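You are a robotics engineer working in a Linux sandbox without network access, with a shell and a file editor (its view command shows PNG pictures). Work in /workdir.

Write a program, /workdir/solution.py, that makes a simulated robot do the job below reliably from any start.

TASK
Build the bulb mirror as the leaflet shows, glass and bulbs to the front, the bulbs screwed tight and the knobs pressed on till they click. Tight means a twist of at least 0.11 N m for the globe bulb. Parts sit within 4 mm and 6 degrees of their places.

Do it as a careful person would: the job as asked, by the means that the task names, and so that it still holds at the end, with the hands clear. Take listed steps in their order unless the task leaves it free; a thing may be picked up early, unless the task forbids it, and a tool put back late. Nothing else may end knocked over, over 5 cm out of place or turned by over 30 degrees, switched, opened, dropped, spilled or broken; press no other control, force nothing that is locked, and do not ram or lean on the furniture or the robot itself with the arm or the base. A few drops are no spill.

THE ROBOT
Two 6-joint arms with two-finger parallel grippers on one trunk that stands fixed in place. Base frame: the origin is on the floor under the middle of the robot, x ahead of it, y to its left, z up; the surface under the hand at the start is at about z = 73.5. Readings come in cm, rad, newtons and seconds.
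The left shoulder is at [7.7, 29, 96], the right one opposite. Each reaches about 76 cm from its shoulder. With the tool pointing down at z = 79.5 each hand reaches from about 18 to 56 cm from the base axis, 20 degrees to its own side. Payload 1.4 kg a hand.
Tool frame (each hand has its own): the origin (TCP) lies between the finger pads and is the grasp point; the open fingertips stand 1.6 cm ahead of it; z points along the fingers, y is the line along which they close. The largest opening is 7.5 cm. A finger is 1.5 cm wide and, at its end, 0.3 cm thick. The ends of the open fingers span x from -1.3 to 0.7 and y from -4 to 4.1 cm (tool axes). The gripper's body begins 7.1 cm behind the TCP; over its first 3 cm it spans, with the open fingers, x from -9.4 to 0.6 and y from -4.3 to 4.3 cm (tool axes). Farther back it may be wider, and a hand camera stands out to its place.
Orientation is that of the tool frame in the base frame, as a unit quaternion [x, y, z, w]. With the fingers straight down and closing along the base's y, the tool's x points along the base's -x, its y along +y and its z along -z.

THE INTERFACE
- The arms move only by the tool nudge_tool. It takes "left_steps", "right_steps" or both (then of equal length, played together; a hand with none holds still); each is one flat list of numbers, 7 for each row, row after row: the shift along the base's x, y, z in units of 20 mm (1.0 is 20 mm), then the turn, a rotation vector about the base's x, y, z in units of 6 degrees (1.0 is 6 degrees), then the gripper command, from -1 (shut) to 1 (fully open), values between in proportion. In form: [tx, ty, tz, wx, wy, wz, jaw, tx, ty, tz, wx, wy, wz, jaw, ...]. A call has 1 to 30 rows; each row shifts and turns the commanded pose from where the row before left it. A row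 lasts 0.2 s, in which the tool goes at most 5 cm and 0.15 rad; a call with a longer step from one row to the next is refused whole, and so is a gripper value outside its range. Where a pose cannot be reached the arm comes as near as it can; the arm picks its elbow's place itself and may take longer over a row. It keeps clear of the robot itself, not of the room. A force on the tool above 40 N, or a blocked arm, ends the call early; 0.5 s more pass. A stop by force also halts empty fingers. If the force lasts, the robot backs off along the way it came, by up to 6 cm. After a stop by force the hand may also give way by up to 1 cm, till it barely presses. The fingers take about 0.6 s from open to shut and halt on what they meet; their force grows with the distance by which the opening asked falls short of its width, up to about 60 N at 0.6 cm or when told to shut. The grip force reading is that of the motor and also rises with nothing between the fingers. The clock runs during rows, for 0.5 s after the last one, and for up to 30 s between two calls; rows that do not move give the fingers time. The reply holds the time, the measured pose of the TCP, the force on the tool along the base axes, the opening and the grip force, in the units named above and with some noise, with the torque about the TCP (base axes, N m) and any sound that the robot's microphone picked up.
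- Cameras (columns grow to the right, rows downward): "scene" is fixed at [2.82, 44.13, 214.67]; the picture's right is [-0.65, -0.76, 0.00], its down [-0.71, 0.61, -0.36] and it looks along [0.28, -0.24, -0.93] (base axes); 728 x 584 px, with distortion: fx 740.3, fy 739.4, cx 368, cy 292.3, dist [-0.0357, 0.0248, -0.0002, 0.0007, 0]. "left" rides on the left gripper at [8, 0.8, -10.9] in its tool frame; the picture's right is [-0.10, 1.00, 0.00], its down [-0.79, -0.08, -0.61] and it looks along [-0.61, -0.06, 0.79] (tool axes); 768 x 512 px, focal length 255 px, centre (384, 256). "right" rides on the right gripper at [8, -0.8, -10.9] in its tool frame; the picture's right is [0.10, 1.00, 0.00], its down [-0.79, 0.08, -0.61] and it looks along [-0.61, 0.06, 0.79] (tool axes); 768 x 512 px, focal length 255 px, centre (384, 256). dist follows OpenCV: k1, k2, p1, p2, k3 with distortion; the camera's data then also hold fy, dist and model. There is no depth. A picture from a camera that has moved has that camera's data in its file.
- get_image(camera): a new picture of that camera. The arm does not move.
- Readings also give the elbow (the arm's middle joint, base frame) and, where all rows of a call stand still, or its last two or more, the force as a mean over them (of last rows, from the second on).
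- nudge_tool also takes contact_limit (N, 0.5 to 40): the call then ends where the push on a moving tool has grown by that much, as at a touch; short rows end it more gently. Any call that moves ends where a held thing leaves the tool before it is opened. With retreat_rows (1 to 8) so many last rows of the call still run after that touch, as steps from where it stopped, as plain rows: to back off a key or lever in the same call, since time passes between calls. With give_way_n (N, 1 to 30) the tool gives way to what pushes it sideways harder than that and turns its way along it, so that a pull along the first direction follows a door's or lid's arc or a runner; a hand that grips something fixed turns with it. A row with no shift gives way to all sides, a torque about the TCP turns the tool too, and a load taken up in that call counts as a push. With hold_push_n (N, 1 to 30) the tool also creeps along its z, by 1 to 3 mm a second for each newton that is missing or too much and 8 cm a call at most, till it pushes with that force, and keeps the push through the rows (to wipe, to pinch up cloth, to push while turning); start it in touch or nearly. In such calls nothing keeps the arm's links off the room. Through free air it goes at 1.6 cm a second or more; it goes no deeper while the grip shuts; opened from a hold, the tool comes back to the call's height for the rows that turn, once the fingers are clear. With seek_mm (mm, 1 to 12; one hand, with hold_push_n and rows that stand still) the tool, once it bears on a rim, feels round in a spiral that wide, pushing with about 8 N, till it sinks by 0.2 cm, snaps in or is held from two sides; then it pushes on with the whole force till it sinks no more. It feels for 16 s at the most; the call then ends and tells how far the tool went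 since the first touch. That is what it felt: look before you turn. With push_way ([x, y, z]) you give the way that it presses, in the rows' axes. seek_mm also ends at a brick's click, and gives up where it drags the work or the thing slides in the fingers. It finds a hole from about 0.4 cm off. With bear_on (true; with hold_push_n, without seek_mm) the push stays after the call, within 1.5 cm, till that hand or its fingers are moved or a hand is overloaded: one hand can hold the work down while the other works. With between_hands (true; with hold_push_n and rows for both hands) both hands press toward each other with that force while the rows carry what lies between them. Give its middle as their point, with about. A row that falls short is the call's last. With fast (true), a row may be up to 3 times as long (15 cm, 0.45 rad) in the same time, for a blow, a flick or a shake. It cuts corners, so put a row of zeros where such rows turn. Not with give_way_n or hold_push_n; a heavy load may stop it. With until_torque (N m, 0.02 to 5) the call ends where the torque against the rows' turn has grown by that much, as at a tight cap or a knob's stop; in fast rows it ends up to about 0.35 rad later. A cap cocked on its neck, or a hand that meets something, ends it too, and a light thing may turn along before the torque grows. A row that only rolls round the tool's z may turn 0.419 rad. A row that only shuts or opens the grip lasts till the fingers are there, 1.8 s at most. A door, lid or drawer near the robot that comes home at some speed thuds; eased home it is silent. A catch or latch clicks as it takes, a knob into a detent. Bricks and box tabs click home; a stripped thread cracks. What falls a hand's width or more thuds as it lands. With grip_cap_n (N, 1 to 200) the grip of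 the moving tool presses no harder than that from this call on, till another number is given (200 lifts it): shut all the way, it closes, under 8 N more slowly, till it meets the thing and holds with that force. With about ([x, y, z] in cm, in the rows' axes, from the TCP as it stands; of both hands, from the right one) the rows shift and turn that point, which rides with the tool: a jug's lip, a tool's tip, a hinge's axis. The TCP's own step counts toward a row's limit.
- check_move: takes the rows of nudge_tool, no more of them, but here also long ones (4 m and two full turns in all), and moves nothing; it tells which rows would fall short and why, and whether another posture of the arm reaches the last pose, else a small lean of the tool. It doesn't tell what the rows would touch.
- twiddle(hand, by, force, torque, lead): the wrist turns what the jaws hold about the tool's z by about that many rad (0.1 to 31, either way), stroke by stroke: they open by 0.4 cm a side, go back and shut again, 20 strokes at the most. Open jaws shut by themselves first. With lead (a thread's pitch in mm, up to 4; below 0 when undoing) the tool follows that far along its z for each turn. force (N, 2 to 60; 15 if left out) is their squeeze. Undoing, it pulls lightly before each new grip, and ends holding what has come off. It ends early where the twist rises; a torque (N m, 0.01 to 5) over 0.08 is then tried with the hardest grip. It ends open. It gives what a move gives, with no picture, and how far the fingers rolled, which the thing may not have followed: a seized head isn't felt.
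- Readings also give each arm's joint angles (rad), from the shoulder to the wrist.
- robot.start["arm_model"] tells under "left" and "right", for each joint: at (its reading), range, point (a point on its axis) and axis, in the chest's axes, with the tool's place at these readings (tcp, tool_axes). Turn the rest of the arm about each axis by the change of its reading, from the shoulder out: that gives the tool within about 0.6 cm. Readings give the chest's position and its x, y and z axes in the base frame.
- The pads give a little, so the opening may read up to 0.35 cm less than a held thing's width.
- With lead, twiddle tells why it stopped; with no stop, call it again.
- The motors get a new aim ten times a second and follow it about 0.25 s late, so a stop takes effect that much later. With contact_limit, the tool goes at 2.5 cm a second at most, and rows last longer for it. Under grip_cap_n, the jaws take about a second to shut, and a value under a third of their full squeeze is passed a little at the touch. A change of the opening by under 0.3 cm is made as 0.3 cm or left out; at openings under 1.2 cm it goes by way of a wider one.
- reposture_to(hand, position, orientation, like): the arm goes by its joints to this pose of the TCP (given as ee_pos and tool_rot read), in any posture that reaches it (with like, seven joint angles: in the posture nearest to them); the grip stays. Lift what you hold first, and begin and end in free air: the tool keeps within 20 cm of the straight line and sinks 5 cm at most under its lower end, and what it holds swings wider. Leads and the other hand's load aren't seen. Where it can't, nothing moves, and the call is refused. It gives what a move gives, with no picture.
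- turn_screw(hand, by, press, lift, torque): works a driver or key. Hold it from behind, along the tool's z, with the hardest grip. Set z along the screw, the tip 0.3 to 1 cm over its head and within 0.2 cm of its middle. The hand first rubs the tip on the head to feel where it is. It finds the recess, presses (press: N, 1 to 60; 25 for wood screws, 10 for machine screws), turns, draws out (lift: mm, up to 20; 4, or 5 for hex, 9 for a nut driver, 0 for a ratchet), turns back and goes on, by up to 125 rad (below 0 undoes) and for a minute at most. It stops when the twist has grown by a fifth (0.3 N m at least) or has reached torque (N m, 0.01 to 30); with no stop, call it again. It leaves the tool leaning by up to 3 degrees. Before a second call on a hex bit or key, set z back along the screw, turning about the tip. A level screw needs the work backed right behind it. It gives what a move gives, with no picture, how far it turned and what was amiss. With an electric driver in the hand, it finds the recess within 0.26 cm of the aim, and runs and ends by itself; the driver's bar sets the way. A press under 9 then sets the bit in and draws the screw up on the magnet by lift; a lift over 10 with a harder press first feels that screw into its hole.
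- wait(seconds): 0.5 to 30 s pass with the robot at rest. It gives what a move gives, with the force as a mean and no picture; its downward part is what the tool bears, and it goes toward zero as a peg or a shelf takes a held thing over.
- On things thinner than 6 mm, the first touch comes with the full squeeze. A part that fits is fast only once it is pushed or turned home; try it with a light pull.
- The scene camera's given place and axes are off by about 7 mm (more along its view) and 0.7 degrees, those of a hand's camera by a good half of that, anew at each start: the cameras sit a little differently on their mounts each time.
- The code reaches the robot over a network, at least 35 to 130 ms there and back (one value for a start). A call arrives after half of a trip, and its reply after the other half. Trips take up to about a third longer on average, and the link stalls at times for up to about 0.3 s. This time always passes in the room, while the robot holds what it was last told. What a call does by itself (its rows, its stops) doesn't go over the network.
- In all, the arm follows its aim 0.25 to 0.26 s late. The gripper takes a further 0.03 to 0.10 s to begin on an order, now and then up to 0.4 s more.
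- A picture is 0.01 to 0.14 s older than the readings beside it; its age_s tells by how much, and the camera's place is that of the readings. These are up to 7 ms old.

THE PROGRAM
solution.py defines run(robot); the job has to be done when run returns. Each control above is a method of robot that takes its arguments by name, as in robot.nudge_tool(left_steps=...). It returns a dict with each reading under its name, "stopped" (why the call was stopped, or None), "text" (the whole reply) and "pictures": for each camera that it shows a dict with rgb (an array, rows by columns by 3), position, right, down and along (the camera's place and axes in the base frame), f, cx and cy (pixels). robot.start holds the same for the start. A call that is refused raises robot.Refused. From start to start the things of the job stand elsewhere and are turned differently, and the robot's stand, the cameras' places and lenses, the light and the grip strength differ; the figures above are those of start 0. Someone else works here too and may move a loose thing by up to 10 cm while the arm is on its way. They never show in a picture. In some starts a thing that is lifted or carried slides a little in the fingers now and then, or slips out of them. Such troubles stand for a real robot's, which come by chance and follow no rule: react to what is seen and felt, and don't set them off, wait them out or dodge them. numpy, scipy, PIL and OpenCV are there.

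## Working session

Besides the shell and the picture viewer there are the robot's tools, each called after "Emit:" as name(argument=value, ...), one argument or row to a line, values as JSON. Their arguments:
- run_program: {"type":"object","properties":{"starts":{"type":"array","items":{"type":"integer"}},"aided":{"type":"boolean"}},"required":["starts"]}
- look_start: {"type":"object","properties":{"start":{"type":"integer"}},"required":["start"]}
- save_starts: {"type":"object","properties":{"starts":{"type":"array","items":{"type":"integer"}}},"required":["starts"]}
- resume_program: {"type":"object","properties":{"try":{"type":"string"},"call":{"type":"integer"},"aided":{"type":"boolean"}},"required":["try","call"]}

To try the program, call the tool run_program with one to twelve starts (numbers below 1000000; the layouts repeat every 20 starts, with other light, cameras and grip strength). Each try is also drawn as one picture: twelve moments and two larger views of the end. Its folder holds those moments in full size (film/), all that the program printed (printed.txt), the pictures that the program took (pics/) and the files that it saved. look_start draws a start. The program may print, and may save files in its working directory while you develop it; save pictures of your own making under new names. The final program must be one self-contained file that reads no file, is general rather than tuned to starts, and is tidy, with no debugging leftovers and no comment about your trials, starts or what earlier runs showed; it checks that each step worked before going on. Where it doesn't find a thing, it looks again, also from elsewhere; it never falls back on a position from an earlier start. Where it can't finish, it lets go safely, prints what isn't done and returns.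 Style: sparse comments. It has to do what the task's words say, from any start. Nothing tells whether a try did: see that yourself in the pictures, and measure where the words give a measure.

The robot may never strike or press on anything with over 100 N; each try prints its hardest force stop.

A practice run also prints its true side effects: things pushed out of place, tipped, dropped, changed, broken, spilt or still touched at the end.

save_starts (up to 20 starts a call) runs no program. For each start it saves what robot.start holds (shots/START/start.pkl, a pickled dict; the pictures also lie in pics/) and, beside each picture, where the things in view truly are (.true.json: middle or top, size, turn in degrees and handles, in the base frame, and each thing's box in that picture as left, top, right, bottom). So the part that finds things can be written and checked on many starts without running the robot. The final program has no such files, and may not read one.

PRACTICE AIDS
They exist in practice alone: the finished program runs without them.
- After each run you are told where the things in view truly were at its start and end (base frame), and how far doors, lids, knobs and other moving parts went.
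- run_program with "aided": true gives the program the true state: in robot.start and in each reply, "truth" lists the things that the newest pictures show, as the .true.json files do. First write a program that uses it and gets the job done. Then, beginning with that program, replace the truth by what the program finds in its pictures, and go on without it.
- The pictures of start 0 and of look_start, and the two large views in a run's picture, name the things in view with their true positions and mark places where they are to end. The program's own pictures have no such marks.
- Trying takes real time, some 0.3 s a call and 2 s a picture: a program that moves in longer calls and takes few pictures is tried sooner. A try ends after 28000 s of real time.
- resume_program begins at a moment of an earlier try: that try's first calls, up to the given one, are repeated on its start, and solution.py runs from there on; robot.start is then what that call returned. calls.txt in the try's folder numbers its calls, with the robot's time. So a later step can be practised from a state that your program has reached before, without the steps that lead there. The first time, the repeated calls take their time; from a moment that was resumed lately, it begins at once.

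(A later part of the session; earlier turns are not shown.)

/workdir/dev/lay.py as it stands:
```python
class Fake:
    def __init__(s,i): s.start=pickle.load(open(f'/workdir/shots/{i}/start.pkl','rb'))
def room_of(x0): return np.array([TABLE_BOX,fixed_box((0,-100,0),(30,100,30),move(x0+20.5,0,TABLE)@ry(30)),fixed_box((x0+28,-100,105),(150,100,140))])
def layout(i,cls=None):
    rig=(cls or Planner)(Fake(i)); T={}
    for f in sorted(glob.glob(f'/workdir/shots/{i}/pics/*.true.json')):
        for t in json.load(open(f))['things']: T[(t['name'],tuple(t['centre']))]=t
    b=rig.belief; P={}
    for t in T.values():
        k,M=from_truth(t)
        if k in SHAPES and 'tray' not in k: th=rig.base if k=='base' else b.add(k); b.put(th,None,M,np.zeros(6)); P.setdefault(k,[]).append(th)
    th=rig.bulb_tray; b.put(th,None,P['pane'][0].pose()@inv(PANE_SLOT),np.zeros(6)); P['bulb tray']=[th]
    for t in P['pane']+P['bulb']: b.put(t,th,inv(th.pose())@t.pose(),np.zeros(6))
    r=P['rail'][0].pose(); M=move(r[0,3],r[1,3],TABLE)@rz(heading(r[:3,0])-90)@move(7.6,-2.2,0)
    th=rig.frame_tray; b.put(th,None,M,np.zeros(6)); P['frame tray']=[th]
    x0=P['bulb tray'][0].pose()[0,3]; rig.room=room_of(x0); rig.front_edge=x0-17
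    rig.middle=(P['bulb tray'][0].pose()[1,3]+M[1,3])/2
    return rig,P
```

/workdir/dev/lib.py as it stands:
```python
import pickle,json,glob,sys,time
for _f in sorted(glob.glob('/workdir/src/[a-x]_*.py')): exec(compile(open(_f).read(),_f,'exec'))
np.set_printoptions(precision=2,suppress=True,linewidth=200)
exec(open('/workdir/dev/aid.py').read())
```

```bash
cd /workdir; cat dev/ed.py dev/xf.py dev/dbg.py dev/plan0.py; ls runs/030_start101/*.pkl | tr '\n' ' '; grep -n "SEAT\|STAND\|TROUBLE\|found" runs/030_start101/log.txt | cut -c1-200
```

```text
def path(f): return '/workdir/'+(f if '/' in f else 'src/'+f+'.py')
def sub(f,a,b):
    f=path(f); s=open(f).read(); assert a in s,(f,a); open(f,'w').write(s.replace(a,b))
def span(f,a,b,new):
    f=path(f); s=open(f).read(); i=s.index(a); j=s.index(b,i+1) if b else len(s); open(f,'w').write(s[:i]+new+s[j:])
LIMIT=9000
import builtins
_log=open('log.txt','w',buffering=1)
def print(*a,**k):
    builtins.print(*a,file=_log)
    t=' '.join(map(str,a))
    if t.startswith(('TROUBLE','Stopped','Not done','The mirror','Traceback','WATCHDOG','TIME')): builtins.print(t[:170] if t[:2]!='Tr' else t,flush=True)
_run=run; Builder=Dev
def run(robot):
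    s=Spy(robot)
    try: _run(s)
    except Exception:
        import traceback; print('Traceback',traceback.format_exc()[-700:])
    print('TIME',round(time.time()-s.t0),round(time.process_time()))
import pickle,time,os
np.set_printoptions(precision=2,suppress=True,linewidth=200)
class Spy:
    """Counts calls and keeps the truth."""
    def __init__(s,robot):
        s.robot=robot; s.start=robot.start; s.Refused=robot.Refused; s.calls=0; s.pics=0; s.truth={}; s.note(robot.start); s.t0=time.time(); watchdog(s)
    def note(s,r):
        s.last=r.get('truth') or []
        for t in s.last: s.truth[(t['name'],round(t['centre'][0]),round(t['centre'][1]))]=t
    def __getattr__(s,name):
        f=getattr(s.robot,name)
        def call(**k):
            r=f(**k); s.calls+=1; s.note(r)
            with open('log.pkl','ab') as o: pickle.dump((s.calls,name,k,{a:b for a,b in r.items() if a not in('pictures','truth')}),o)
            if name!='get_image':
                ex=[l for l in r['text'].split('\n') if l and not l.startswith(('time_s','left_','right_','chest','left joints','right joints','stops so far','hardest press','stopped in row'))]
                if ex or r['stopped']: print(f'   !{s.calls}',(r['stopped'] or '')[:90],' | '.join(ex)[:400])
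            return r
        return call
def snap(rig,view,tag=''):
    s=rig.robot; s.pics+=1; b=rig.belief
    cv2.imwrite(f'p{s.calls:04d}.jpg',view.rgb[:,:,::-1],[1,97])
    P=b.P; b.P=None; blob=pickle.dumps((b,b.arms.index(view.arm),P.astype(np.float32) if os.environ.get('FULL') else None)); b.P=P
    open(f'p{s.calls:04d}.pkl','wb').write(blob)
def brief(m): return ' '.join(f"{t.kind[:2]}{x.score:.2f}/{x.surprise:.0f}/{x.doubt:.0f}" for t,x in m.items())
import sys,types,__main__
class Pk(pickle.Pickler):
    def reducer_override(s,o):
        if isinstance(o,type) and globals().get(o.__name__) is o and o.__module__==__name__: return (eval,('__import__("sys").DEVG["%s"]'%o.__name__,))
        return NotImplemented
    def persistent_id(s,o):
        if isinstance(o,Shape):
            return next((k for k in SHAPES if SHAPES[k] is o),'knob')
        if isinstance(o,(Spy,View)): return 'none'
class Un(pickle.Unpickler):
    def persistent_load(s,k): return SHAPES.get(k)
sys.DEVG=globals()
def dump(o,f): Pk(open(f,'wb')).dump(o)
def load(f): return Un(open(f,'rb')).load()
def snap(rig,view):
    s=rig.robot; s.pics+=1; b=rig.belief
    cv2.imwrite(f'p{s.calls:04d}.jpg',view.rgb[:,:,::-1],[1,97])
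    P=b.P; b.P=np.diag(P).copy(); dump((b,view.arm,s.last),f'p{s.calls:04d}.pkl'); b.P=P
def checkpoint(rig,tag=''):
    r=rig.reply; rig.reply=None; dump((rig,rig.robot.calls),f'c{rig.robot.calls:04d}.pkl'); rig.reply=r; print('checkpoint',tag,rig.robot.calls,'t',r['time_s'])
def restore(robot,run,call):
    rig,n=load(f'/workdir/runs/{run}/c{call:04d}.pkl'); rig.robot=Spy(robot); rig.robot.calls=n; rig.reply=robot.start; rig.sounds=[]
    for a in rig.belief.arms:
        off=norm(forward(a.side,a.q)[:3,3]-robot.start[a.name+'_ee_pos']); print('resume off',off); assert off<0.4
    return rig

def calls(run):
    f=open(__import__('glob').glob(f'/workdir/runs/{run}*')[0]+'/log.pkl','rb'); L=[]
    while 1:
        try: L.append(pickle.load(f))
        except EOFError: return L
import faulthandler,threading
LIMIT=1500
def watchdog(spy):
    def loop():
        last,t=-1,time.time()
        while 1:
            time.sleep(5)
            if spy.calls!=last: last,t=spy.calls,time.time()
            if time.time()-t>300 or time.time()-spy.t0>LIMIT:
                print('WATCHDOG',spy.calls,flush=True); faulthandler.dump_traceback(open('hang.txt','w')); os._exit(3)
    threading.Thread(target=loop,daemon=True).start()
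def at_picture(run,check,call,errors=True):
    """The rig of a checkpoint with the arms as they stood at a later picture."""
    run=__import__('glob').glob(f'/workdir/runs/{run}*')[0]
    s,n=load(f'{run}/c{check:04d}.pkl'); b,a,tr=load(f'{run}/p{call:04d}.pkl'); arm=s.belief.arms[b.arms.index(a)]
    for x,y in zip(s.belief.arms,b.arms):
        x.age(abs(x.q-y.q).max()); x.q,x.gap,x.way,x.cached=y.q,y.gap,y.way,None
    return s,View(arm,cv2.imread(f'{run}/p{call:04d}.jpg')[:,:,::-1].copy())
def rig_at(run,call):
    """The rig of the last checkpoint with the belief of the last picture up to a call."""
    import glob; run=glob.glob(f'/workdir/runs/{run}*')[0]
    last=lambda k: max(n for n in (int(f[-8:-4]) for f in glob.glob(f'{run}/{k}[0-9]*.pkl')) if n<=call)
    s,n=load(f'{run}/c{last("c"):04d}.pkl'); b,a,tr=load(f'{run}/p{last("p"):04d}.pkl')
    old=s.belief.things+s.belief.arms; m=dict(zip(b.things+b.arms,old))
    for new,t in m.items():
        for k,v in new.__dict__.items():
            if k!='belief': t.__dict__[k]=m.get(v,v) if k=='parent' else v
    class R: calls=call
    s.robot=R; return s
exec(open('/workdir/dev/lib.py').read()); exec(open('/workdir/dev/lay.py').read())
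f=lambda T:'(%.0f,%.0f|%.0f)'%(*T[:2,3],heading(T[:3,1]))
class Dry(Builder):
    def say(s,w): s.out.append(w)
    def note(s,tag,*w):
        if tag=='stand': s.say('STAND(%.0f,%.0f|%.0f)x%d'%(*w[0],w[1],w[2]))
        if tag=='trouble':
            s.say('TROUBLE[%s]'%w[0]); s.n=getattr(s,'n',0)+1
            if s.n>5: raise Hopeless('many')
    def noise(s,a,b): r=s.rng; return move(*r.normal(0,a,2),0)@rz(r.normal(0,b))
    def drag(s,thing,way):
        handles,width=(wall_handles(),2.25) if thing is s.base else (rim_handles(),0.5)
        arm,h,n=s.choose_handle(thing,way,*handles,width+1.2)
        if n<min(4,len(way)): raise NoPlan('no hand can move the '+thing.kind)
        s.say('%s%s%d/%d'%('d' if thing is s.base else 'tray',arm.name[0],n,len(way))); thing.local=way[n-1]@s.noise(0.25,0.8)
    def shove(s,k,length):
        arm,h,n=s.rate_push(level(s.base.pose()),k,length)
        s.base.local=s.base.local@PUSH_ARCS[k,n]@s.noise(0.25+0.025*n,1+0.12*n); s.say('p%s%d'%(arm.name[0],n)+f(s.base.local))
    def pick(s,arm,thing,j):
        s.belief.respin(thing,HANDLING[thing.kind].twins[rate_picks(s,arm,thing)[:,j].argmax()]); thing.origin=thing.pose()
        s.belief.put(thing,arm,inv(HANDLING[thing.kind].grasps[j]),np.zeros(6))
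    def put_down(s,arm,thing,pose): s.say('relay'); s.belief.put(thing,None,pose,np.zeros(6))
    def hand_over(s,arm,thing,merit):
        how=HANDLING[thing.kind]; i,j,T=s.plan_handover(thing,arm,merit,rate_picks(s,s.other(arm),thing).max(0)-how.costs); s.say('hand'); thing.origin=thing.pose()
        s.belief.put(thing,arm,inv(how.grasps[j]),np.zeros(6))
    def fit(s,arm,seat,thing):
        span=s.orient(arm,seat,thing); s.say(seat.kind[:2]+arm.name[0].upper()+(str(span) if seat.kind=='bulb' else ''))
        s.belief.put(thing,s.base,seat.local,np.zeros(6)); seat.thing=thing; seat.done=True
    def back_off(s): pass
    def inspect(s): pass
def plan(i):
    global s
    t0=time.time(); s,P=layout(i%20,Dry); s.rng=np.random.default_rng(i); s.belief.rng=np.random.default_rng(i); s.out=[f(s.base.pose())]
    s.area=np.array([(s.front_edge-1,s.bulb_tray.pose()[1,3]-24),(s.front_edge+37,s.frame_tray.pose()[1,3]+22)])
    try: s.assemble()
    except Hopeless as e: s.say('HOPELESS')
    print(i,'%.0fs'%(time.time()-t0),'OK' if all(x.done for x in s.seats) else 'FAIL',' '.join(s.out),flush=True)
if __name__=='__main__':
    for i in map(int,sys.argv[1:]): plan(i)
runs/030_start101/c0032.pkl runs/030_start101/c0092.pkl runs/030_start101/c0103.pkl runs/030_start101/c0118.pkl runs/030_start101/c0128.pkl runs/030_start101/c0137.pkl runs/030_start101/c0153.pkl runs/030_start101/c0176.pkl runs/030_start101/c0191.pkl runs/030_start101/c0213.pkl runs/030_start101/c0223.pkl runs/030_start101/c0236.pkl runs/030_start101/c0252.pkl runs/030_start101/c0261.pkl runs/030_start101/c0272.pkl runs/030_start101/c0294.pkl runs/030_start101/c0316.pkl runs/030_start101/c0330.pkl runs/030_start101/c0339.pkl runs/030_start101/c0348.pkl runs/030_start101/c0361.pkl runs/030_start101/c0401.pkl runs/030_start101/c0413.pkl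 runs/030_start101/c0425.pkl runs/030_start101/c0426.pkl runs/030_start101/c0504.pkl runs/030_start101/c0522.pkl runs/030_start101/c0583.pkl runs/030_start101/c0593.pkl runs/030_start101/c0614.pkl runs/030_start101/c0650.pkl runs/030_start101/c0749.pkl runs/030_start101/c0761.pkl runs/030_start101/c0779.pkl runs/030_start101/c0854.pkl runs/030_start101/c0865.pkl runs/030_start101/c0883.pkl runs/030_start101/c0937.pkl runs/030_start101/c0949.pkl runs/030_start101/c0966.pkl runs/030_start101/c1013.pkl runs/030_start101/c1024.pkl runs/030_start101/c1042.pkl runs/030_start101/c1087.pkl runs/030_start101/c1093.pkl runs/030_start101/c1121.pkl runs/030_start101/log.pkl runs/030_start101/p0004.pkl runs/030_start101/p0006.pkl runs/030_start101/p0008.pkl runs/030_start101/p0010.pkl runs/030_start101/p0012.pkl runs/030_start101/p0014.pkl runs/030_start101/p0016.pkl runs/030_start101/p0018.pkl runs/030_start101/p0020.pkl runs/030_start101/p0022.pkl runs/030_start101/p0024.pkl runs/030_start101/p0026.pkl runs/030_start101/p0028.pkl runs/030_start101/p0030.pkl runs/030_start101/p0032.pkl runs/030_start101/p0037.pkl runs/030_start101/p0039.pkl runs/030_start101/p0043.pkl runs/030_start101/p0045.pkl runs/030_start101/p0057.pkl runs/030_start101/p0059.pkl runs/030_start101/p0061.pkl runs/030_start101/p0064.pkl runs/030_start101/p0066.pkl runs/030_start101/p0082.pkl runs/030_start101/p0085.pkl runs/030_start101/p0087.pkl runs/030_start101/p0092.pkl runs/030_start101/p0094.pkl runs/030_start101/p0097.pkl runs/030_start101/p0099.pkl runs/030_start101/p0100.pkl runs/030_start101/p0114.pkl runs/030_start101/p0118.pkl runs/030_start101/p0121.pkl runs/030_start101/p0123.pkl runs/030_start101/p0128.pkl runs/030_start101/p0130.pkl runs/030_start101/p0133.pkl runs/030_start101/p0135.pkl runs/030_start101/p0136.pkl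 runs/030_start101/p0149.pkl runs/030_start101/p0153.pkl runs/030_start101/p0157.pkl runs/030_start101/p0159.pkl runs/030_start101/p0164.pkl runs/030_start101/p0166.pkl runs/030_start101/p0169.pkl runs/030_start101/p0171.pkl runs/030_start101/p0176.pkl runs/030_start101/p0178.pkl runs/030_start101/p0181.pkl runs/030_start101/p0184.pkl runs/030_start101/p0186.pkl runs/030_start101/p0187.pkl runs/030_start101/p0209.pkl runs/030_start101/p0213.pkl runs/030_start101/p0216.pkl runs/030_start101/p0218.pkl runs/030_start101/p0223.pkl runs/030_start101/p0226.pkl runs/030_start101/p0229.pkl runs/030_start101/p0231.pkl runs/030_start101/p0233.pkl runs/030_start101/p0234.pkl runs/030_start101/p0249.pkl runs/030_start101/p0252.pkl runs/030_start101/p0255.pkl runs/030_start101/p0257.pkl runs/030_start101/p0261.pkl runs/030_start101/p0264.pkl runs/030_start101/p0267.pkl runs/030_start101/p0269.pkl runs/030_start101/p0270.pkl runs/030_start101/p0283.pkl runs/030_start101/p0285.pkl runs/030_start101/p0287.pkl runs/030_start101/p0290.pkl runs/030_start101/p0292.pkl runs/030_start101/p0293.pkl runs/030_start101/p0304.pkl runs/030_start101/p0306.pkl runs/030_start101/p0308.pkl runs/030_start101/p0311.pkl runs/030_start101/p0313.pkl runs/030_start101/p0314.pkl runs/030_start101/p0326.pkl runs/030_start101/p0330.pkl runs/030_start101/p0333.pkl runs/030_start101/p0335.pkl runs/030_start101/p0339.pkl runs/030_start101/p0341.pkl runs/030_start101/p0344.pkl runs/030_start101/p0346.pkl runs/030_start101/p0347.pkl runs/030_start101/p0358.pkl runs/030_start101/p0361.pkl runs/030_start101/p0366.pkl runs/030_start101/p0369.pkl runs/030_start101/p0372.pkl runs/030_start101/p0376.pkl runs/030_start101/p0378.pkl runs/030_start101/p0382.pkl runs/030_start101/p0384.pkl runs/030_start101/p0394.pkl runs/030_start101/p0396.pkl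 runs/030_start101/p0401.pkl runs/030_start101/p0403.pkl runs/030_start101/p0406.pkl runs/030_start101/p0408.pkl runs/030_start101/p0409.pkl runs/030_start101/p0425.pkl runs/030_start101/p0430.pkl runs/030_start101/p0432.pkl runs/030_start101/p0437.pkl runs/030_start101/p0439.pkl runs/030_start101/p0442.pkl runs/030_start101/p0444.pkl runs/030_start101/p0449.pkl runs/030_start101/p0451.pkl runs/030_start101/p0455.pkl runs/030_start101/p0457.pkl runs/030_start101/p0463.pkl runs/030_start101/p0466.pkl runs/030_start101/p0469.pkl runs/030_start101/p0471.pkl runs/030_start101/p0477.pkl runs/030_start101/p0479.pkl runs/030_start101/p0482.pkl runs/030_start101/p0484.pkl runs/030_start101/p0491.pkl runs/030_start101/p0493.pkl runs/030_start101/p0497.pkl runs/030_start101/p0499.pkl runs/030_start101/p0504.pkl runs/030_start101/p0507.pkl runs/030_start101/p0509.pkl runs/030_start101/p0511.pkl runs/030_start101/p0513.pkl runs/030_start101/p0516.pkl runs/030_start101/p0518.pkl runs/030_start101/p0519.pkl runs/030_start101/p0530.pkl runs/030_start101/p0531.pkl runs/030_start101/p0533.pkl runs/030_start101/p0534.pkl runs/030_start101/p0536.pkl runs/030_start101/p0542.pkl runs/030_start101/p0578.pkl runs/030_start101/p0579.pkl runs/030_start101/p0583.pkl runs/030_start101/p0586.pkl runs/030_start101/p0588.pkl runs/030_start101/p0593.pkl runs/030_start101/p0596.pkl runs/030_start101/p0598.pkl runs/030_start101/p0600.pkl runs/030_start101/p0603.pkl runs/030_start101/p0606.pkl runs/030_start101/p0608.pkl runs/030_start101/p0609.pkl runs/030_start101/p0624.pkl runs/030_start101/p0628.pkl runs/030_start101/p0630.pkl runs/030_start101/p0632.pkl runs/030_start101/p0636.pkl runs/030_start101/p0638.pkl runs/030_start101/p0640.pkl runs/030_start101/p0642.pkl runs/030_start101/p0645.pkl runs/030_start101/p0647.pkl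 runs/030_start101/p0648.pkl runs/030_start101/p0658.pkl runs/030_start101/p0659.pkl runs/030_start101/p0661.pkl runs/030_start101/p0662.pkl runs/030_start101/p0664.pkl runs/030_start101/p0670.pkl runs/030_start101/p0744.pkl runs/030_start101/p0745.pkl runs/030_start101/p0749.pkl runs/030_start101/p0754.pkl runs/030_start101/p0756.pkl runs/030_start101/p0761.pkl runs/030_start101/p0764.pkl runs/030_start101/p0766.pkl runs/030_start101/p0768.pkl runs/030_start101/p0771.pkl runs/030_start101/p0774.pkl runs/030_start101/p0776.pkl runs/030_start101/p0777.pkl runs/030_start101/p0789.pkl runs/030_start101/p0790.pkl runs/030_start101/p0793.pkl runs/030_start101/p0794.pkl runs/030_start101/p0796.pkl runs/030_start101/p0802.pkl runs/030_start101/p0813.pkl runs/030_start101/p0824.pkl runs/030_start101/p0840.pkl runs/030_start101/p0849.pkl runs/030_start101/p0850.pkl runs/030_start101/p0854.pkl runs/030_start101/p0858.pkl runs/030_start101/p0860.pkl runs/030_start101/p0865.pkl runs/030_start101/p0868.pkl runs/030_start101/p0870.pkl runs/030_start101/p0872.pkl runs/030_start101/p0875.pkl runs/030_start101/p0878.pkl runs/030_start101/p0880.pkl runs/030_start101/p0881.pkl runs/030_start101/p0891.pkl runs/030_start101/p0892.pkl runs/030_start101/p0896.pkl runs/030_start101/p0897.pkl runs/030_start101/p0899.pkl runs/030_start101/p0905.pkl runs/030_start101/p0932.pkl runs/030_start101/p0933.pkl runs/030_start101/p0937.pkl runs/030_start101/p0942.pkl runs/030_start101/p0944.pkl runs/030_start101/p0949.pkl runs/030_start101/p0952.pkl runs/030_start101/p0954.pkl runs/030_start101/p0956.pkl runs/030_start101/p0959.pkl runs/030_start101/p0962.pkl runs/030_start101/p0964.pkl runs/030_start101/p0965.pkl runs/030_start101/p0975.pkl runs/030_start101/p0976.pkl runs/030_start101/p0980.pkl runs/030_start101/p0981.pkl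 runs/030_start101/p0983.pkl runs/030_start101/p0989.pkl runs/030_start101/p1008.pkl runs/030_start101/p1009.pkl runs/030_start101/p1013.pkl runs/030_start101/p1018.pkl runs/030_start101/p1020.pkl runs/030_start101/p1024.pkl runs/030_start101/p1027.pkl runs/030_start101/p1029.pkl runs/030_start101/p1031.pkl runs/030_start101/p1034.pkl runs/030_start101/p1037.pkl runs/030_start101/p1039.pkl runs/030_start101/p1040.pkl runs/030_start101/p1051.pkl runs/030_start101/p1052.pkl runs/030_start101/p1055.pkl runs/030_start101/p1056.pkl runs/030_start101/p1058.pkl runs/030_start101/p1063.pkl runs/030_start101/p1082.pkl runs/030_start101/p1083.pkl runs/030_start101/p1087.pkl runs/030_start101/p1089.pkl runs/030_start101/p1091.pkl runs/030_start101/p1093.pkl runs/030_start101/p1096.pkl runs/030_start101/p1098.pkl runs/030_start101/p1102.pkl runs/030_start101/p1104.pkl runs/030_start101/p1114.pkl runs/030_start101/p1116.pkl runs/030_start101/p1121.pkl runs/030_start101/p1124.pkl 1:  found base [34.24 12.71 73.5 ] 27.0 
2:  found frame tray [35.13 45.74 73.5 ] -87.0 
3:  found bulb tray [ 34.62 -19.38  73.49] -90.0 
5:  found rail [36.95 53.15 75.49] 1.0 
6:  found post [26.2  45.09 75.46] -89.0 
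8:  found post [23.38 36.25 75.48] -81.0 
10:  found finial [20.68 45.72 73.9 ] 0.0 
12:  found finial [20.63 45.83 73.88] -0.0 again
13:  found finial [36.81 30.71 73.5 ] 0.0 
15:  found finial [38.78 28.82 73.49] 0.0 again
17:  found knob [ 20.73 -15.04  73.9 ] 0.0 
19:  found knob [ 20.75 -14.99  73.93] 0.0 again
21:  found knob [ 20.52 -23.01  73.89] -0.0 
23:  found knob [ 20.52 -22.98  73.91] -0.0 again
27:STAND [38.65  9.06] -49.999999999999986 3
37:TROUBLE 57 Lost('the base is not where it was') close_in < drag < slide_base < relocate < fill < <lambda>
40:  found base [39.74  8.37 73.46] 25.0 
41:STAND [42.65 13.06] 20.000000000000007 8
58:SEAT 0 post left
89:SEAT 1 post left
119:SEAT 2 pane left
167:SEAT 3 rail left
201:SEAT 4 finial left
265:SEAT 5 finial left
292:SEAT 6 knob left
294:TROUBLE 366 Lost('the knob is not where it was') close_in < seize < pick < relay < fetch < fill < <lambda>
297:SEAT 6 knob right
335:TROUBLE 425 NoPlan('there is no place for the mirror from which a knob can be fitted') choose_stand < relocate < fill < <lambda>
336:TROUBLE 426 NoPlan('there is no place for the mirror from which a knob can be fitted') choose_stand < relocate < fill < <lambda>
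337:TROUBLE 426 NoPlan('there is no place for the mirror from which a knob can be fitted') choose_stand < relocate < fill < <lambda>
338:TROUBLE 426 NoPlan('there is no place for the mirror from which a knob can be fitted') choose_stand < relocate < fill < <lambda>
339:TROUBLE 426 NoPlan('there is no place for the mirror from which a knob can be fitted') choose_stand < relocate < fill < <lambda>
340:TROUBLE 426 NoPlan('there is no place for the mirror from which a knob can be fitted') choose_stand < relocate < fill < <lambda>
341:TROUBLE 426 NoPlan('there is no place for the mirror from which a knob can be fitted') choose_stand < relocate < fill < <lambda>
343:STAND [46.65 11.06] -9.213864076586628e-15 6
401:SEAT 8 bulb left
455:SEAT 9 bulb right
548:SEAT 10 bulb right
608:SEAT 11 bulb right
661:SEAT 12 bulb right
712:SEAT 13 bulb right
772:STAND [46.33 11.76] 1.3931460994325147 1
773:SEAT 7 knob right
```

```bash
cd /workdir; cat src/e_rig.py; grep -n "PANE\|def boxes\|class Shape\|holder" src/b_shape.py src/c_see.py src/f_find.py
```

```text
# ---------------------------------------------------------------- moving

def fixed_box(low, high, T=EYE):
    low, high = np.array(low, float), np.array(high, float)
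    return np.r_[T[:3, :3].ravel(), apply(T, (low + high) / 2), (high - low) / 2, 0]


TABLE_BOX = fixed_box((-20, -150, 0), (150, 150, TABLE))
TRUNK = np.array([fixed_box((-12, -44, 60), (16.3, 44, 87.6)), fixed_box((-12, -6, 60), (0, 6, 200))])


def distance_to(points, radii, boxes, cap=4.0):
    """Least gap between spheres (poses x spheres) and boxes, for each pose."""
    R, centre, half, rounding = boxes[:, :9].reshape(-1, 3, 3), boxes[:, 9:12], boxes[:, 12:15], boxes[:, 15]
    extent = (abs(R) @ half[..., None])[..., 0] + rounding[:, None] + cap
    low, high = points.min(0) - radii[:, None], points.max(0) + radii[:, None]
    s, b = np.nonzero(((low[:, None] < centre + extent) & (high[:, None] > centre - extent)).all(2))
    outside = abs((points[:, s] - centre[b]).swapaxes(0, 1) @ R[b]) - half[b][:, None]
    gaps = norm(np.maximum(outside, 0)) + np.minimum(outside.max(2), 0) - (rounding[b] + radii[s])[:, None]
    return gaps.min(0, initial=cap)


def shifted(T, boxes):
    return np.c_[(T[:3, :3] @ boxes[:, :9].reshape(-1, 3, 3)).reshape(-1, 9), apply(T, boxes[:, 9:12]), boxes[:, 12:]]


def padded(boxes, berth):
    return boxes + np.r_[np.zeros(15), berth]


def placed(T, spheres):
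    """Centres of spheres in each of the poses T."""
    return spheres[:, :3] @ T[..., :3, :3].swapaxes(-1, -2) + T[..., None, :3, 3]


def room_for(T, spheres, boxes):
    """Least gap between a rigid set of spheres and boxes, for each of the poses T."""
    flat = T.reshape(-1, 4, 4)
    parts = [distance_to(placed(flat[i:i + 100], spheres), spheres[:, 3], boxes) for i in range(0, len(flat), 100)]
    return np.concatenate([[], *parts]).reshape(T.shape[:-2])


def between(T0, T1, step=0.5):
    """Poses on the straight way from T0 to T1, without T0."""
    d = difference(T1, T0)
    count = int(max(norm(d[:3]) / step, norm(d[3:]) / (4 * step * DEG))) + 1
    u = np.arange(1, count + 1)[:, None] / count
    return frame(Rotation.from_rotvec(d[3:] * u).as_matrix() @ T0[:3, :3], T0[:3, 3] + d[:3] * u)


def subdivide(a, b, step=2 * DEG):
    return np.linspace(a, b, int(abs(b - a).max() / step) + 2)


class Rig:
    """The robot's controls, on top of what is known of the arms and the things."""

    def __init__(self, robot):
        self.robot, self.belief, self.sounds, self.view = robot, Belief(), [], None
        self.left, self.right = Arm(self.belief, 'left'), Arm(self.belief, 'right')
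        self.room, self.hazards = np.array([TABLE_BOX]), []
        self.fingers = self.belief.add('fingers', SHAPES['knob'])
        self.take(robot.start)
        for arm in self.belief.arms:
            arm.anchor()

    def other(self, arm):
        return self.left if arm is self.right else self.right

    def take(self, reply):
        self.reply = reply
        self.sounds += [line for line in reply.get('text', '').split('\n') if line.startswith('heard')]
        for arm in self.belief.arms:
            joints = np.delete(reply[arm.name + '_joint angles'], 2)
            arm.read(forward(arm.side, joints)[:3, :3], reply[arm.name + '_ee_pos'])
            arm.gap, arm.force = reply[arm.name + '_finger_gap'], np.array(reply[arm.name + '_force'])
            arm.torque = np.array(reply[arm.name + '_torque'])

    def heard(self, *sounds):
        return any(sound in line for sound in sounds for line in self.sounds)

    def picture(self, arm):
        shot = self.robot.get_image(camera=arm.name)['pictures'][arm.name]
        R = Rotation.from_matrix(np.array([shot['right'], shot['down'], shot['along']]).T).as_matrix()
        T = frame(R, shot['position']) @ inv(nominal_mount(arm.side))
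        arm.read(T[:3, :3], T[:3, 3])
        return View(arm, shot['rgb'])

    def look(self, arm, things=None):
        self.view = view = self.picture(arm)
        view.matches = self.belief.observe(view, things)
        return view

    def look_at_fingers(self, view):
        """Finds how the camera sits on its hand."""
        self.fingers.shape = finger_shape(view.arm.side, view.arm.gap)
        self.belief.put(self.fingers, view.arm, EYE, np.zeros(6))
        found = self.belief.observe(view, [self.fingers]).get(self.fingers)
        self.fingers.known, self.fingers.parent = False, None
        view.mask = hand_mask(view.arm.mount, view.arm.gap)
        return bool(found and found.good)

    def held(self, arm):
        return next((t for t in self.belief.things if t.known and t.parent is arm), None)

    def obstacles(self, arm, ignore=(), other_arm=True, sight=False):
        ignore = [*ignore, arm and self.held(arm)]
        boxes = [t.boxes() for t in self.belief.things if t.known and t not in ignore]
        if other_arm:
            boxes.append(self.other(arm).blinds() if sight else self.other(arm).boxes(berth=1))
        return np.vstack([self.room] + boxes + ([] if sight else self.hazards))

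    def clearance(self, arm, q, boxes, gap=None, load=None):
        """Free space round the arm and its load (thing, pose in the hand) at joint readings q."""
        q = np.reshape(q, (-1, 6))
        free = np.full(len(q), -9.0)
        valid = np.flatnonzero(joint_room(q) > 1.5)
        for part in np.array_split(valid, len(valid) // 60 + 1) if len(valid) else []:
            C = arm.frames(q[part])
            centres, radii, berth = arm.spheres(C, gap)
            radii = radii + berth
            if load:
                probes = load[0].shape.probes
                centres = np.concatenate([centres, placed(C[:, 6] @ load[1], probes)], 1)
                radii = np.r_[radii, probes[:, 3]]
            column = fixed_box((0, -5.5, -5), (0, 5.5, 7), arm.shoulder) + np.r_[np.zeros(12), 5.5, 0, 0, 0]
            own = norm(centres[:, 12:, None] - centres[:, None, :9]) - radii[12:, None] - radii[:9] + 3
            free[part] = np.min([distance_to(centres[:, 1:], radii[1:], np.vstack([boxes, TRUNK])),
                                 distance_to(centres[:, 10:], radii[10:], column[None]),
                                 own[:, 2:].min((1, 2))], 0)
        return free

    def route(self, arm, goal, berth=1.5):
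        """Corners of a free way through joint space, or None."""
        thing, boxes, start = self.held(arm), self.obstacles(arm), within_limits(arm.q, 1.6)
        load = thing and (thing, thing.local)
        ends = self.clearance(arm, [start, goal], boxes, load=load)

        def passable(q):
            need = np.min([np.full(len(q), berth), ends[0] + 0.1 * abs(q - start).max(1) / DEG,
                           ends[1] + 0.1 * abs(q - goal).max(1) / DEG], 0)
            return self.clearance(arm, q, boxes, load=load) >= need - 0.15

        def free(a, b):
            return passable(subdivide(a, b)).all()

        if ends[1] < -1:
            return None
        if free(start, goal):
            return [start, goal]
        way = self.detour(arm, start, goal, free) or self.search(start, goal, passable)
        if way is None:
            return None
        for _ in range(2):
            corners = np.vstack([way[:1]] + [np.linspace(a, b, 4)[1:] for a, b in zip(way, way[1:])])
            way, i = [corners[0]], 0
            while i < len(corners) - 1:
                i = next(j for j in range(len(corners) - 1, i, -1) if j == i + 1 or free(corners[i], corners[j]))
                way.append(corners[i])
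            way.reverse()
        return way

    def detour(self, arm, start, goal, free):
        options = []
        for q in (start, goal):
            T = arm.pose(q)
            moved = [move(Z * up) @ T @ move(0, 0, -back) for up, back in ((5, 0), (0, 5), (10, 2), (16, 2), (4, 10))]
            options.append([q] + [v for v in arm.solve(np.array(moved)) if joint_room(v) > 2 and free(q, v)])
        for a, b in sorted(itertools.product(*options), key=lambda p: norm(p[0] - start) + norm(p[1] - goal))[1:]:
            if free(a, b):
                return [start, a, b, goal]
        return None

    def search(self, start, goal, passable):
        """Grows two random trees until they meet."""
        trees, rng = [([start], [0]), ([goal], [0])], self.belief.rng

        def extend(tree, target):
            nodes, parents = tree
            near = int(norm((np.array(nodes) - target) * (2, 2, 2, 1, 1, 0.7)).argmin())
            steps = subdivide(nodes[near], target)
            reach = leading(passable(steps[1:]))
            for k in sorted({*range(8, reach, 8), reach} - {0}):
                nodes.append(steps[k])
                parents.append(near)
                near = len(nodes) - 1
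            return near, reach == len(steps) - 1

        def branch(tree, k):
            return [tree[0][k]] + (branch(tree, tree[1][k]) if k else [])

        for attempt in range(500):
            one, two = trees[::1 - 2 * (attempt % 2)]
            middle = start + (goal - start) * rng.random()
            target = middle + rng.normal(size=6) * rng.uniform(0.1, 0.8) + rng.random() * np.r_[0, -0.5, np.zeros(4)]
            i, _ = extend(one, np.clip(target, LOW + 0.05, HIGH - 0.05))
            j, met = extend(two, one[0][i])
            if met:
                way = branch(one, i)[::-1] + branch(two, j)[1:]
                return way[::-1] if attempt % 2 else way
        return None

    def send(self, arm, path, **options):
        """Plays one row for each joint position; gives False where the robot stopped short."""
        rows = []
        arm.age(abs(np.diff([arm.goal, *path], axis=0)).max(1).sum())
        for q in path:
            arm.way = np.clip(arm.way + (q - arm.goal) / (0.1 * DEG), -1, 1)
            aim = q + arm.play * arm.way
            step = difference(forward(arm.side, aim), forward(arm.side, arm.aim))
            parts = int(max(norm(step[:3]) / 4.9, norm(step[3:]) / 0.148)) + 1
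            rows += [[*step[:3] / 2 / parts, *step[3:] / (6 * DEG) / parts, arm.jaw]] * parts
            arm.goal, arm.aim = q, aim
        for part in np.array_split(rows, (len(rows) + 29) // 30):
            self.take(self.robot.nudge_tool(**{arm.name + '_steps': part.ravel().tolist()}, **options))
            if self.reply['stopped'] or 'out of reach' in self.reply['text']:
                arm.brace()
                return False
        return True

    def follow(self, arm, way, speed=3.2, rest=1, **options):
        """Runs along close joint positions with at most speed cm in a row, easing in and out."""
        way = np.vstack([arm.goal, way])
        T = forward(arm.side, way)
        turns = norm((T[1:, :3, :3] - T[:-1, :3, :3]).reshape(-1, 9)) / np.sqrt(2)
        cost = np.max([norm(np.diff(T[:, :3, 3], axis=0)), turns * 28, abs(np.diff(way, axis=0)).max(1) * 25], 0)
        length = np.r_[0, np.cumsum(cost + 1e-9)]
        for count in itertools.count(1):
            k = np.arange(1, count + 1)
            steps = np.minimum(1, np.minimum(k * 0.4, (count + 1 - k) * 0.3 + 0.05))
            if steps.sum() * speed >= length[-1]:
                break
        marks = np.r_[np.cumsum(steps) / steps.sum(), np.ones(rest)] * length[-1]
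        return self.send(arm, np.stack([np.interp(marks, length, q) for q in way.T], 1), **options)

    def go(self, arm, goal, speed=3.2):
        """Moves through free space to joint readings or to a tool pose."""
        goal = arm.solve(goal) if goal.ndim == 2 else goal
        for berth in (1.5, 1.5, 0.8, 0.4):
            arm.anchor()
            way = self.route(arm, goal, berth)
            if way is None:
                continue
            path = np.vstack([subdivide(a, b)[1:] for a, b in zip(way, way[1:])])
            if self.follow(arm, path, speed):
                return
            if self.reply['stopped']:
                self.follow(arm, path[norm(path - arm.q).argmin()::-1][:5], 1.0)
                raise Bumped(f'the {arm.name} arm has met something')
        raise Blocked(f'the {arm.name} arm found no way')

    def trace(self, arm, poses, speed=1.0, flex=0.0, **options):
        """Moves the tool on through close poses, as far as its joints allow; tells whether it got to the end."""
        way = arm.solve(poses)
        count = leading(joint_room(way) > min(0.3, joint_room(arm.goal) - 0.2))
        return count > 0 and self.follow(arm, (way + flex)[:count], speed, **options) and count == len(way)

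    def line(self, arm, T, speed=1.0, **options):
        return self.trace(arm, between(arm.pose(arm.goal), T), speed, **options)

    def step(self, arm, T, point=(0, 0, 0), slack=0.5, speed=0.7):
        """A short, exact move of a point of the hand; the sticky wrist isn't reversed for less than slack degrees."""
        arm.anchor()
        goal, aim = arm.solve(T), apply(T, point)
        if joint_room(goal) < -3:
            return False
        lazy = (abs(goal - arm.q) < slack * DEG) & ((goal - arm.q) * arm.way < 0) & (np.arange(6) > 2)
        goal = within_limits(np.where(lazy, arm.q, goal), 0.3)
        J = joint_twists(arm.side, arm.frames())[:, :3]
        goal[:3] += np.linalg.solve(J[:3] + np.cross(J[3:].T, aim).T, aim - apply(arm.pose(goal), point))
        return self.follow(arm, subdivide(arm.q, goal)[1:], speed)

    def relax(self, arm):
        """Takes back the push that has built up since the arm was braced."""
        arm.anchor()
        self.follow(arm, subdivide(arm.goal, arm.goal - 0.85 * arm.lead)[1:], 1.0)
        arm.brace()

    def grip(self, arm, gap, **options):
        arm.jaw = float(np.clip(gap / 3.75 - 1, -1, 1))
        self.send(arm, [arm.goal], **options)
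        return arm.gap
src/b_shape.py:5:class Shape:
src/b_shape.py:98:PANE_WIDTH, PANE_HEIGHT = 18.4, 15.9
src/b_shape.py:105:PANE_SLOT = move(0, 11.5, 0.7)
src/b_shape.py:144:    s.box((-PANE_WIDTH / 2, -0.2, 0), (PANE_WIDTH / 2, 0.2, PANE_HEIGHT), 0.7)
src/c_see.py:179:    def boxes(self, T=None):
```

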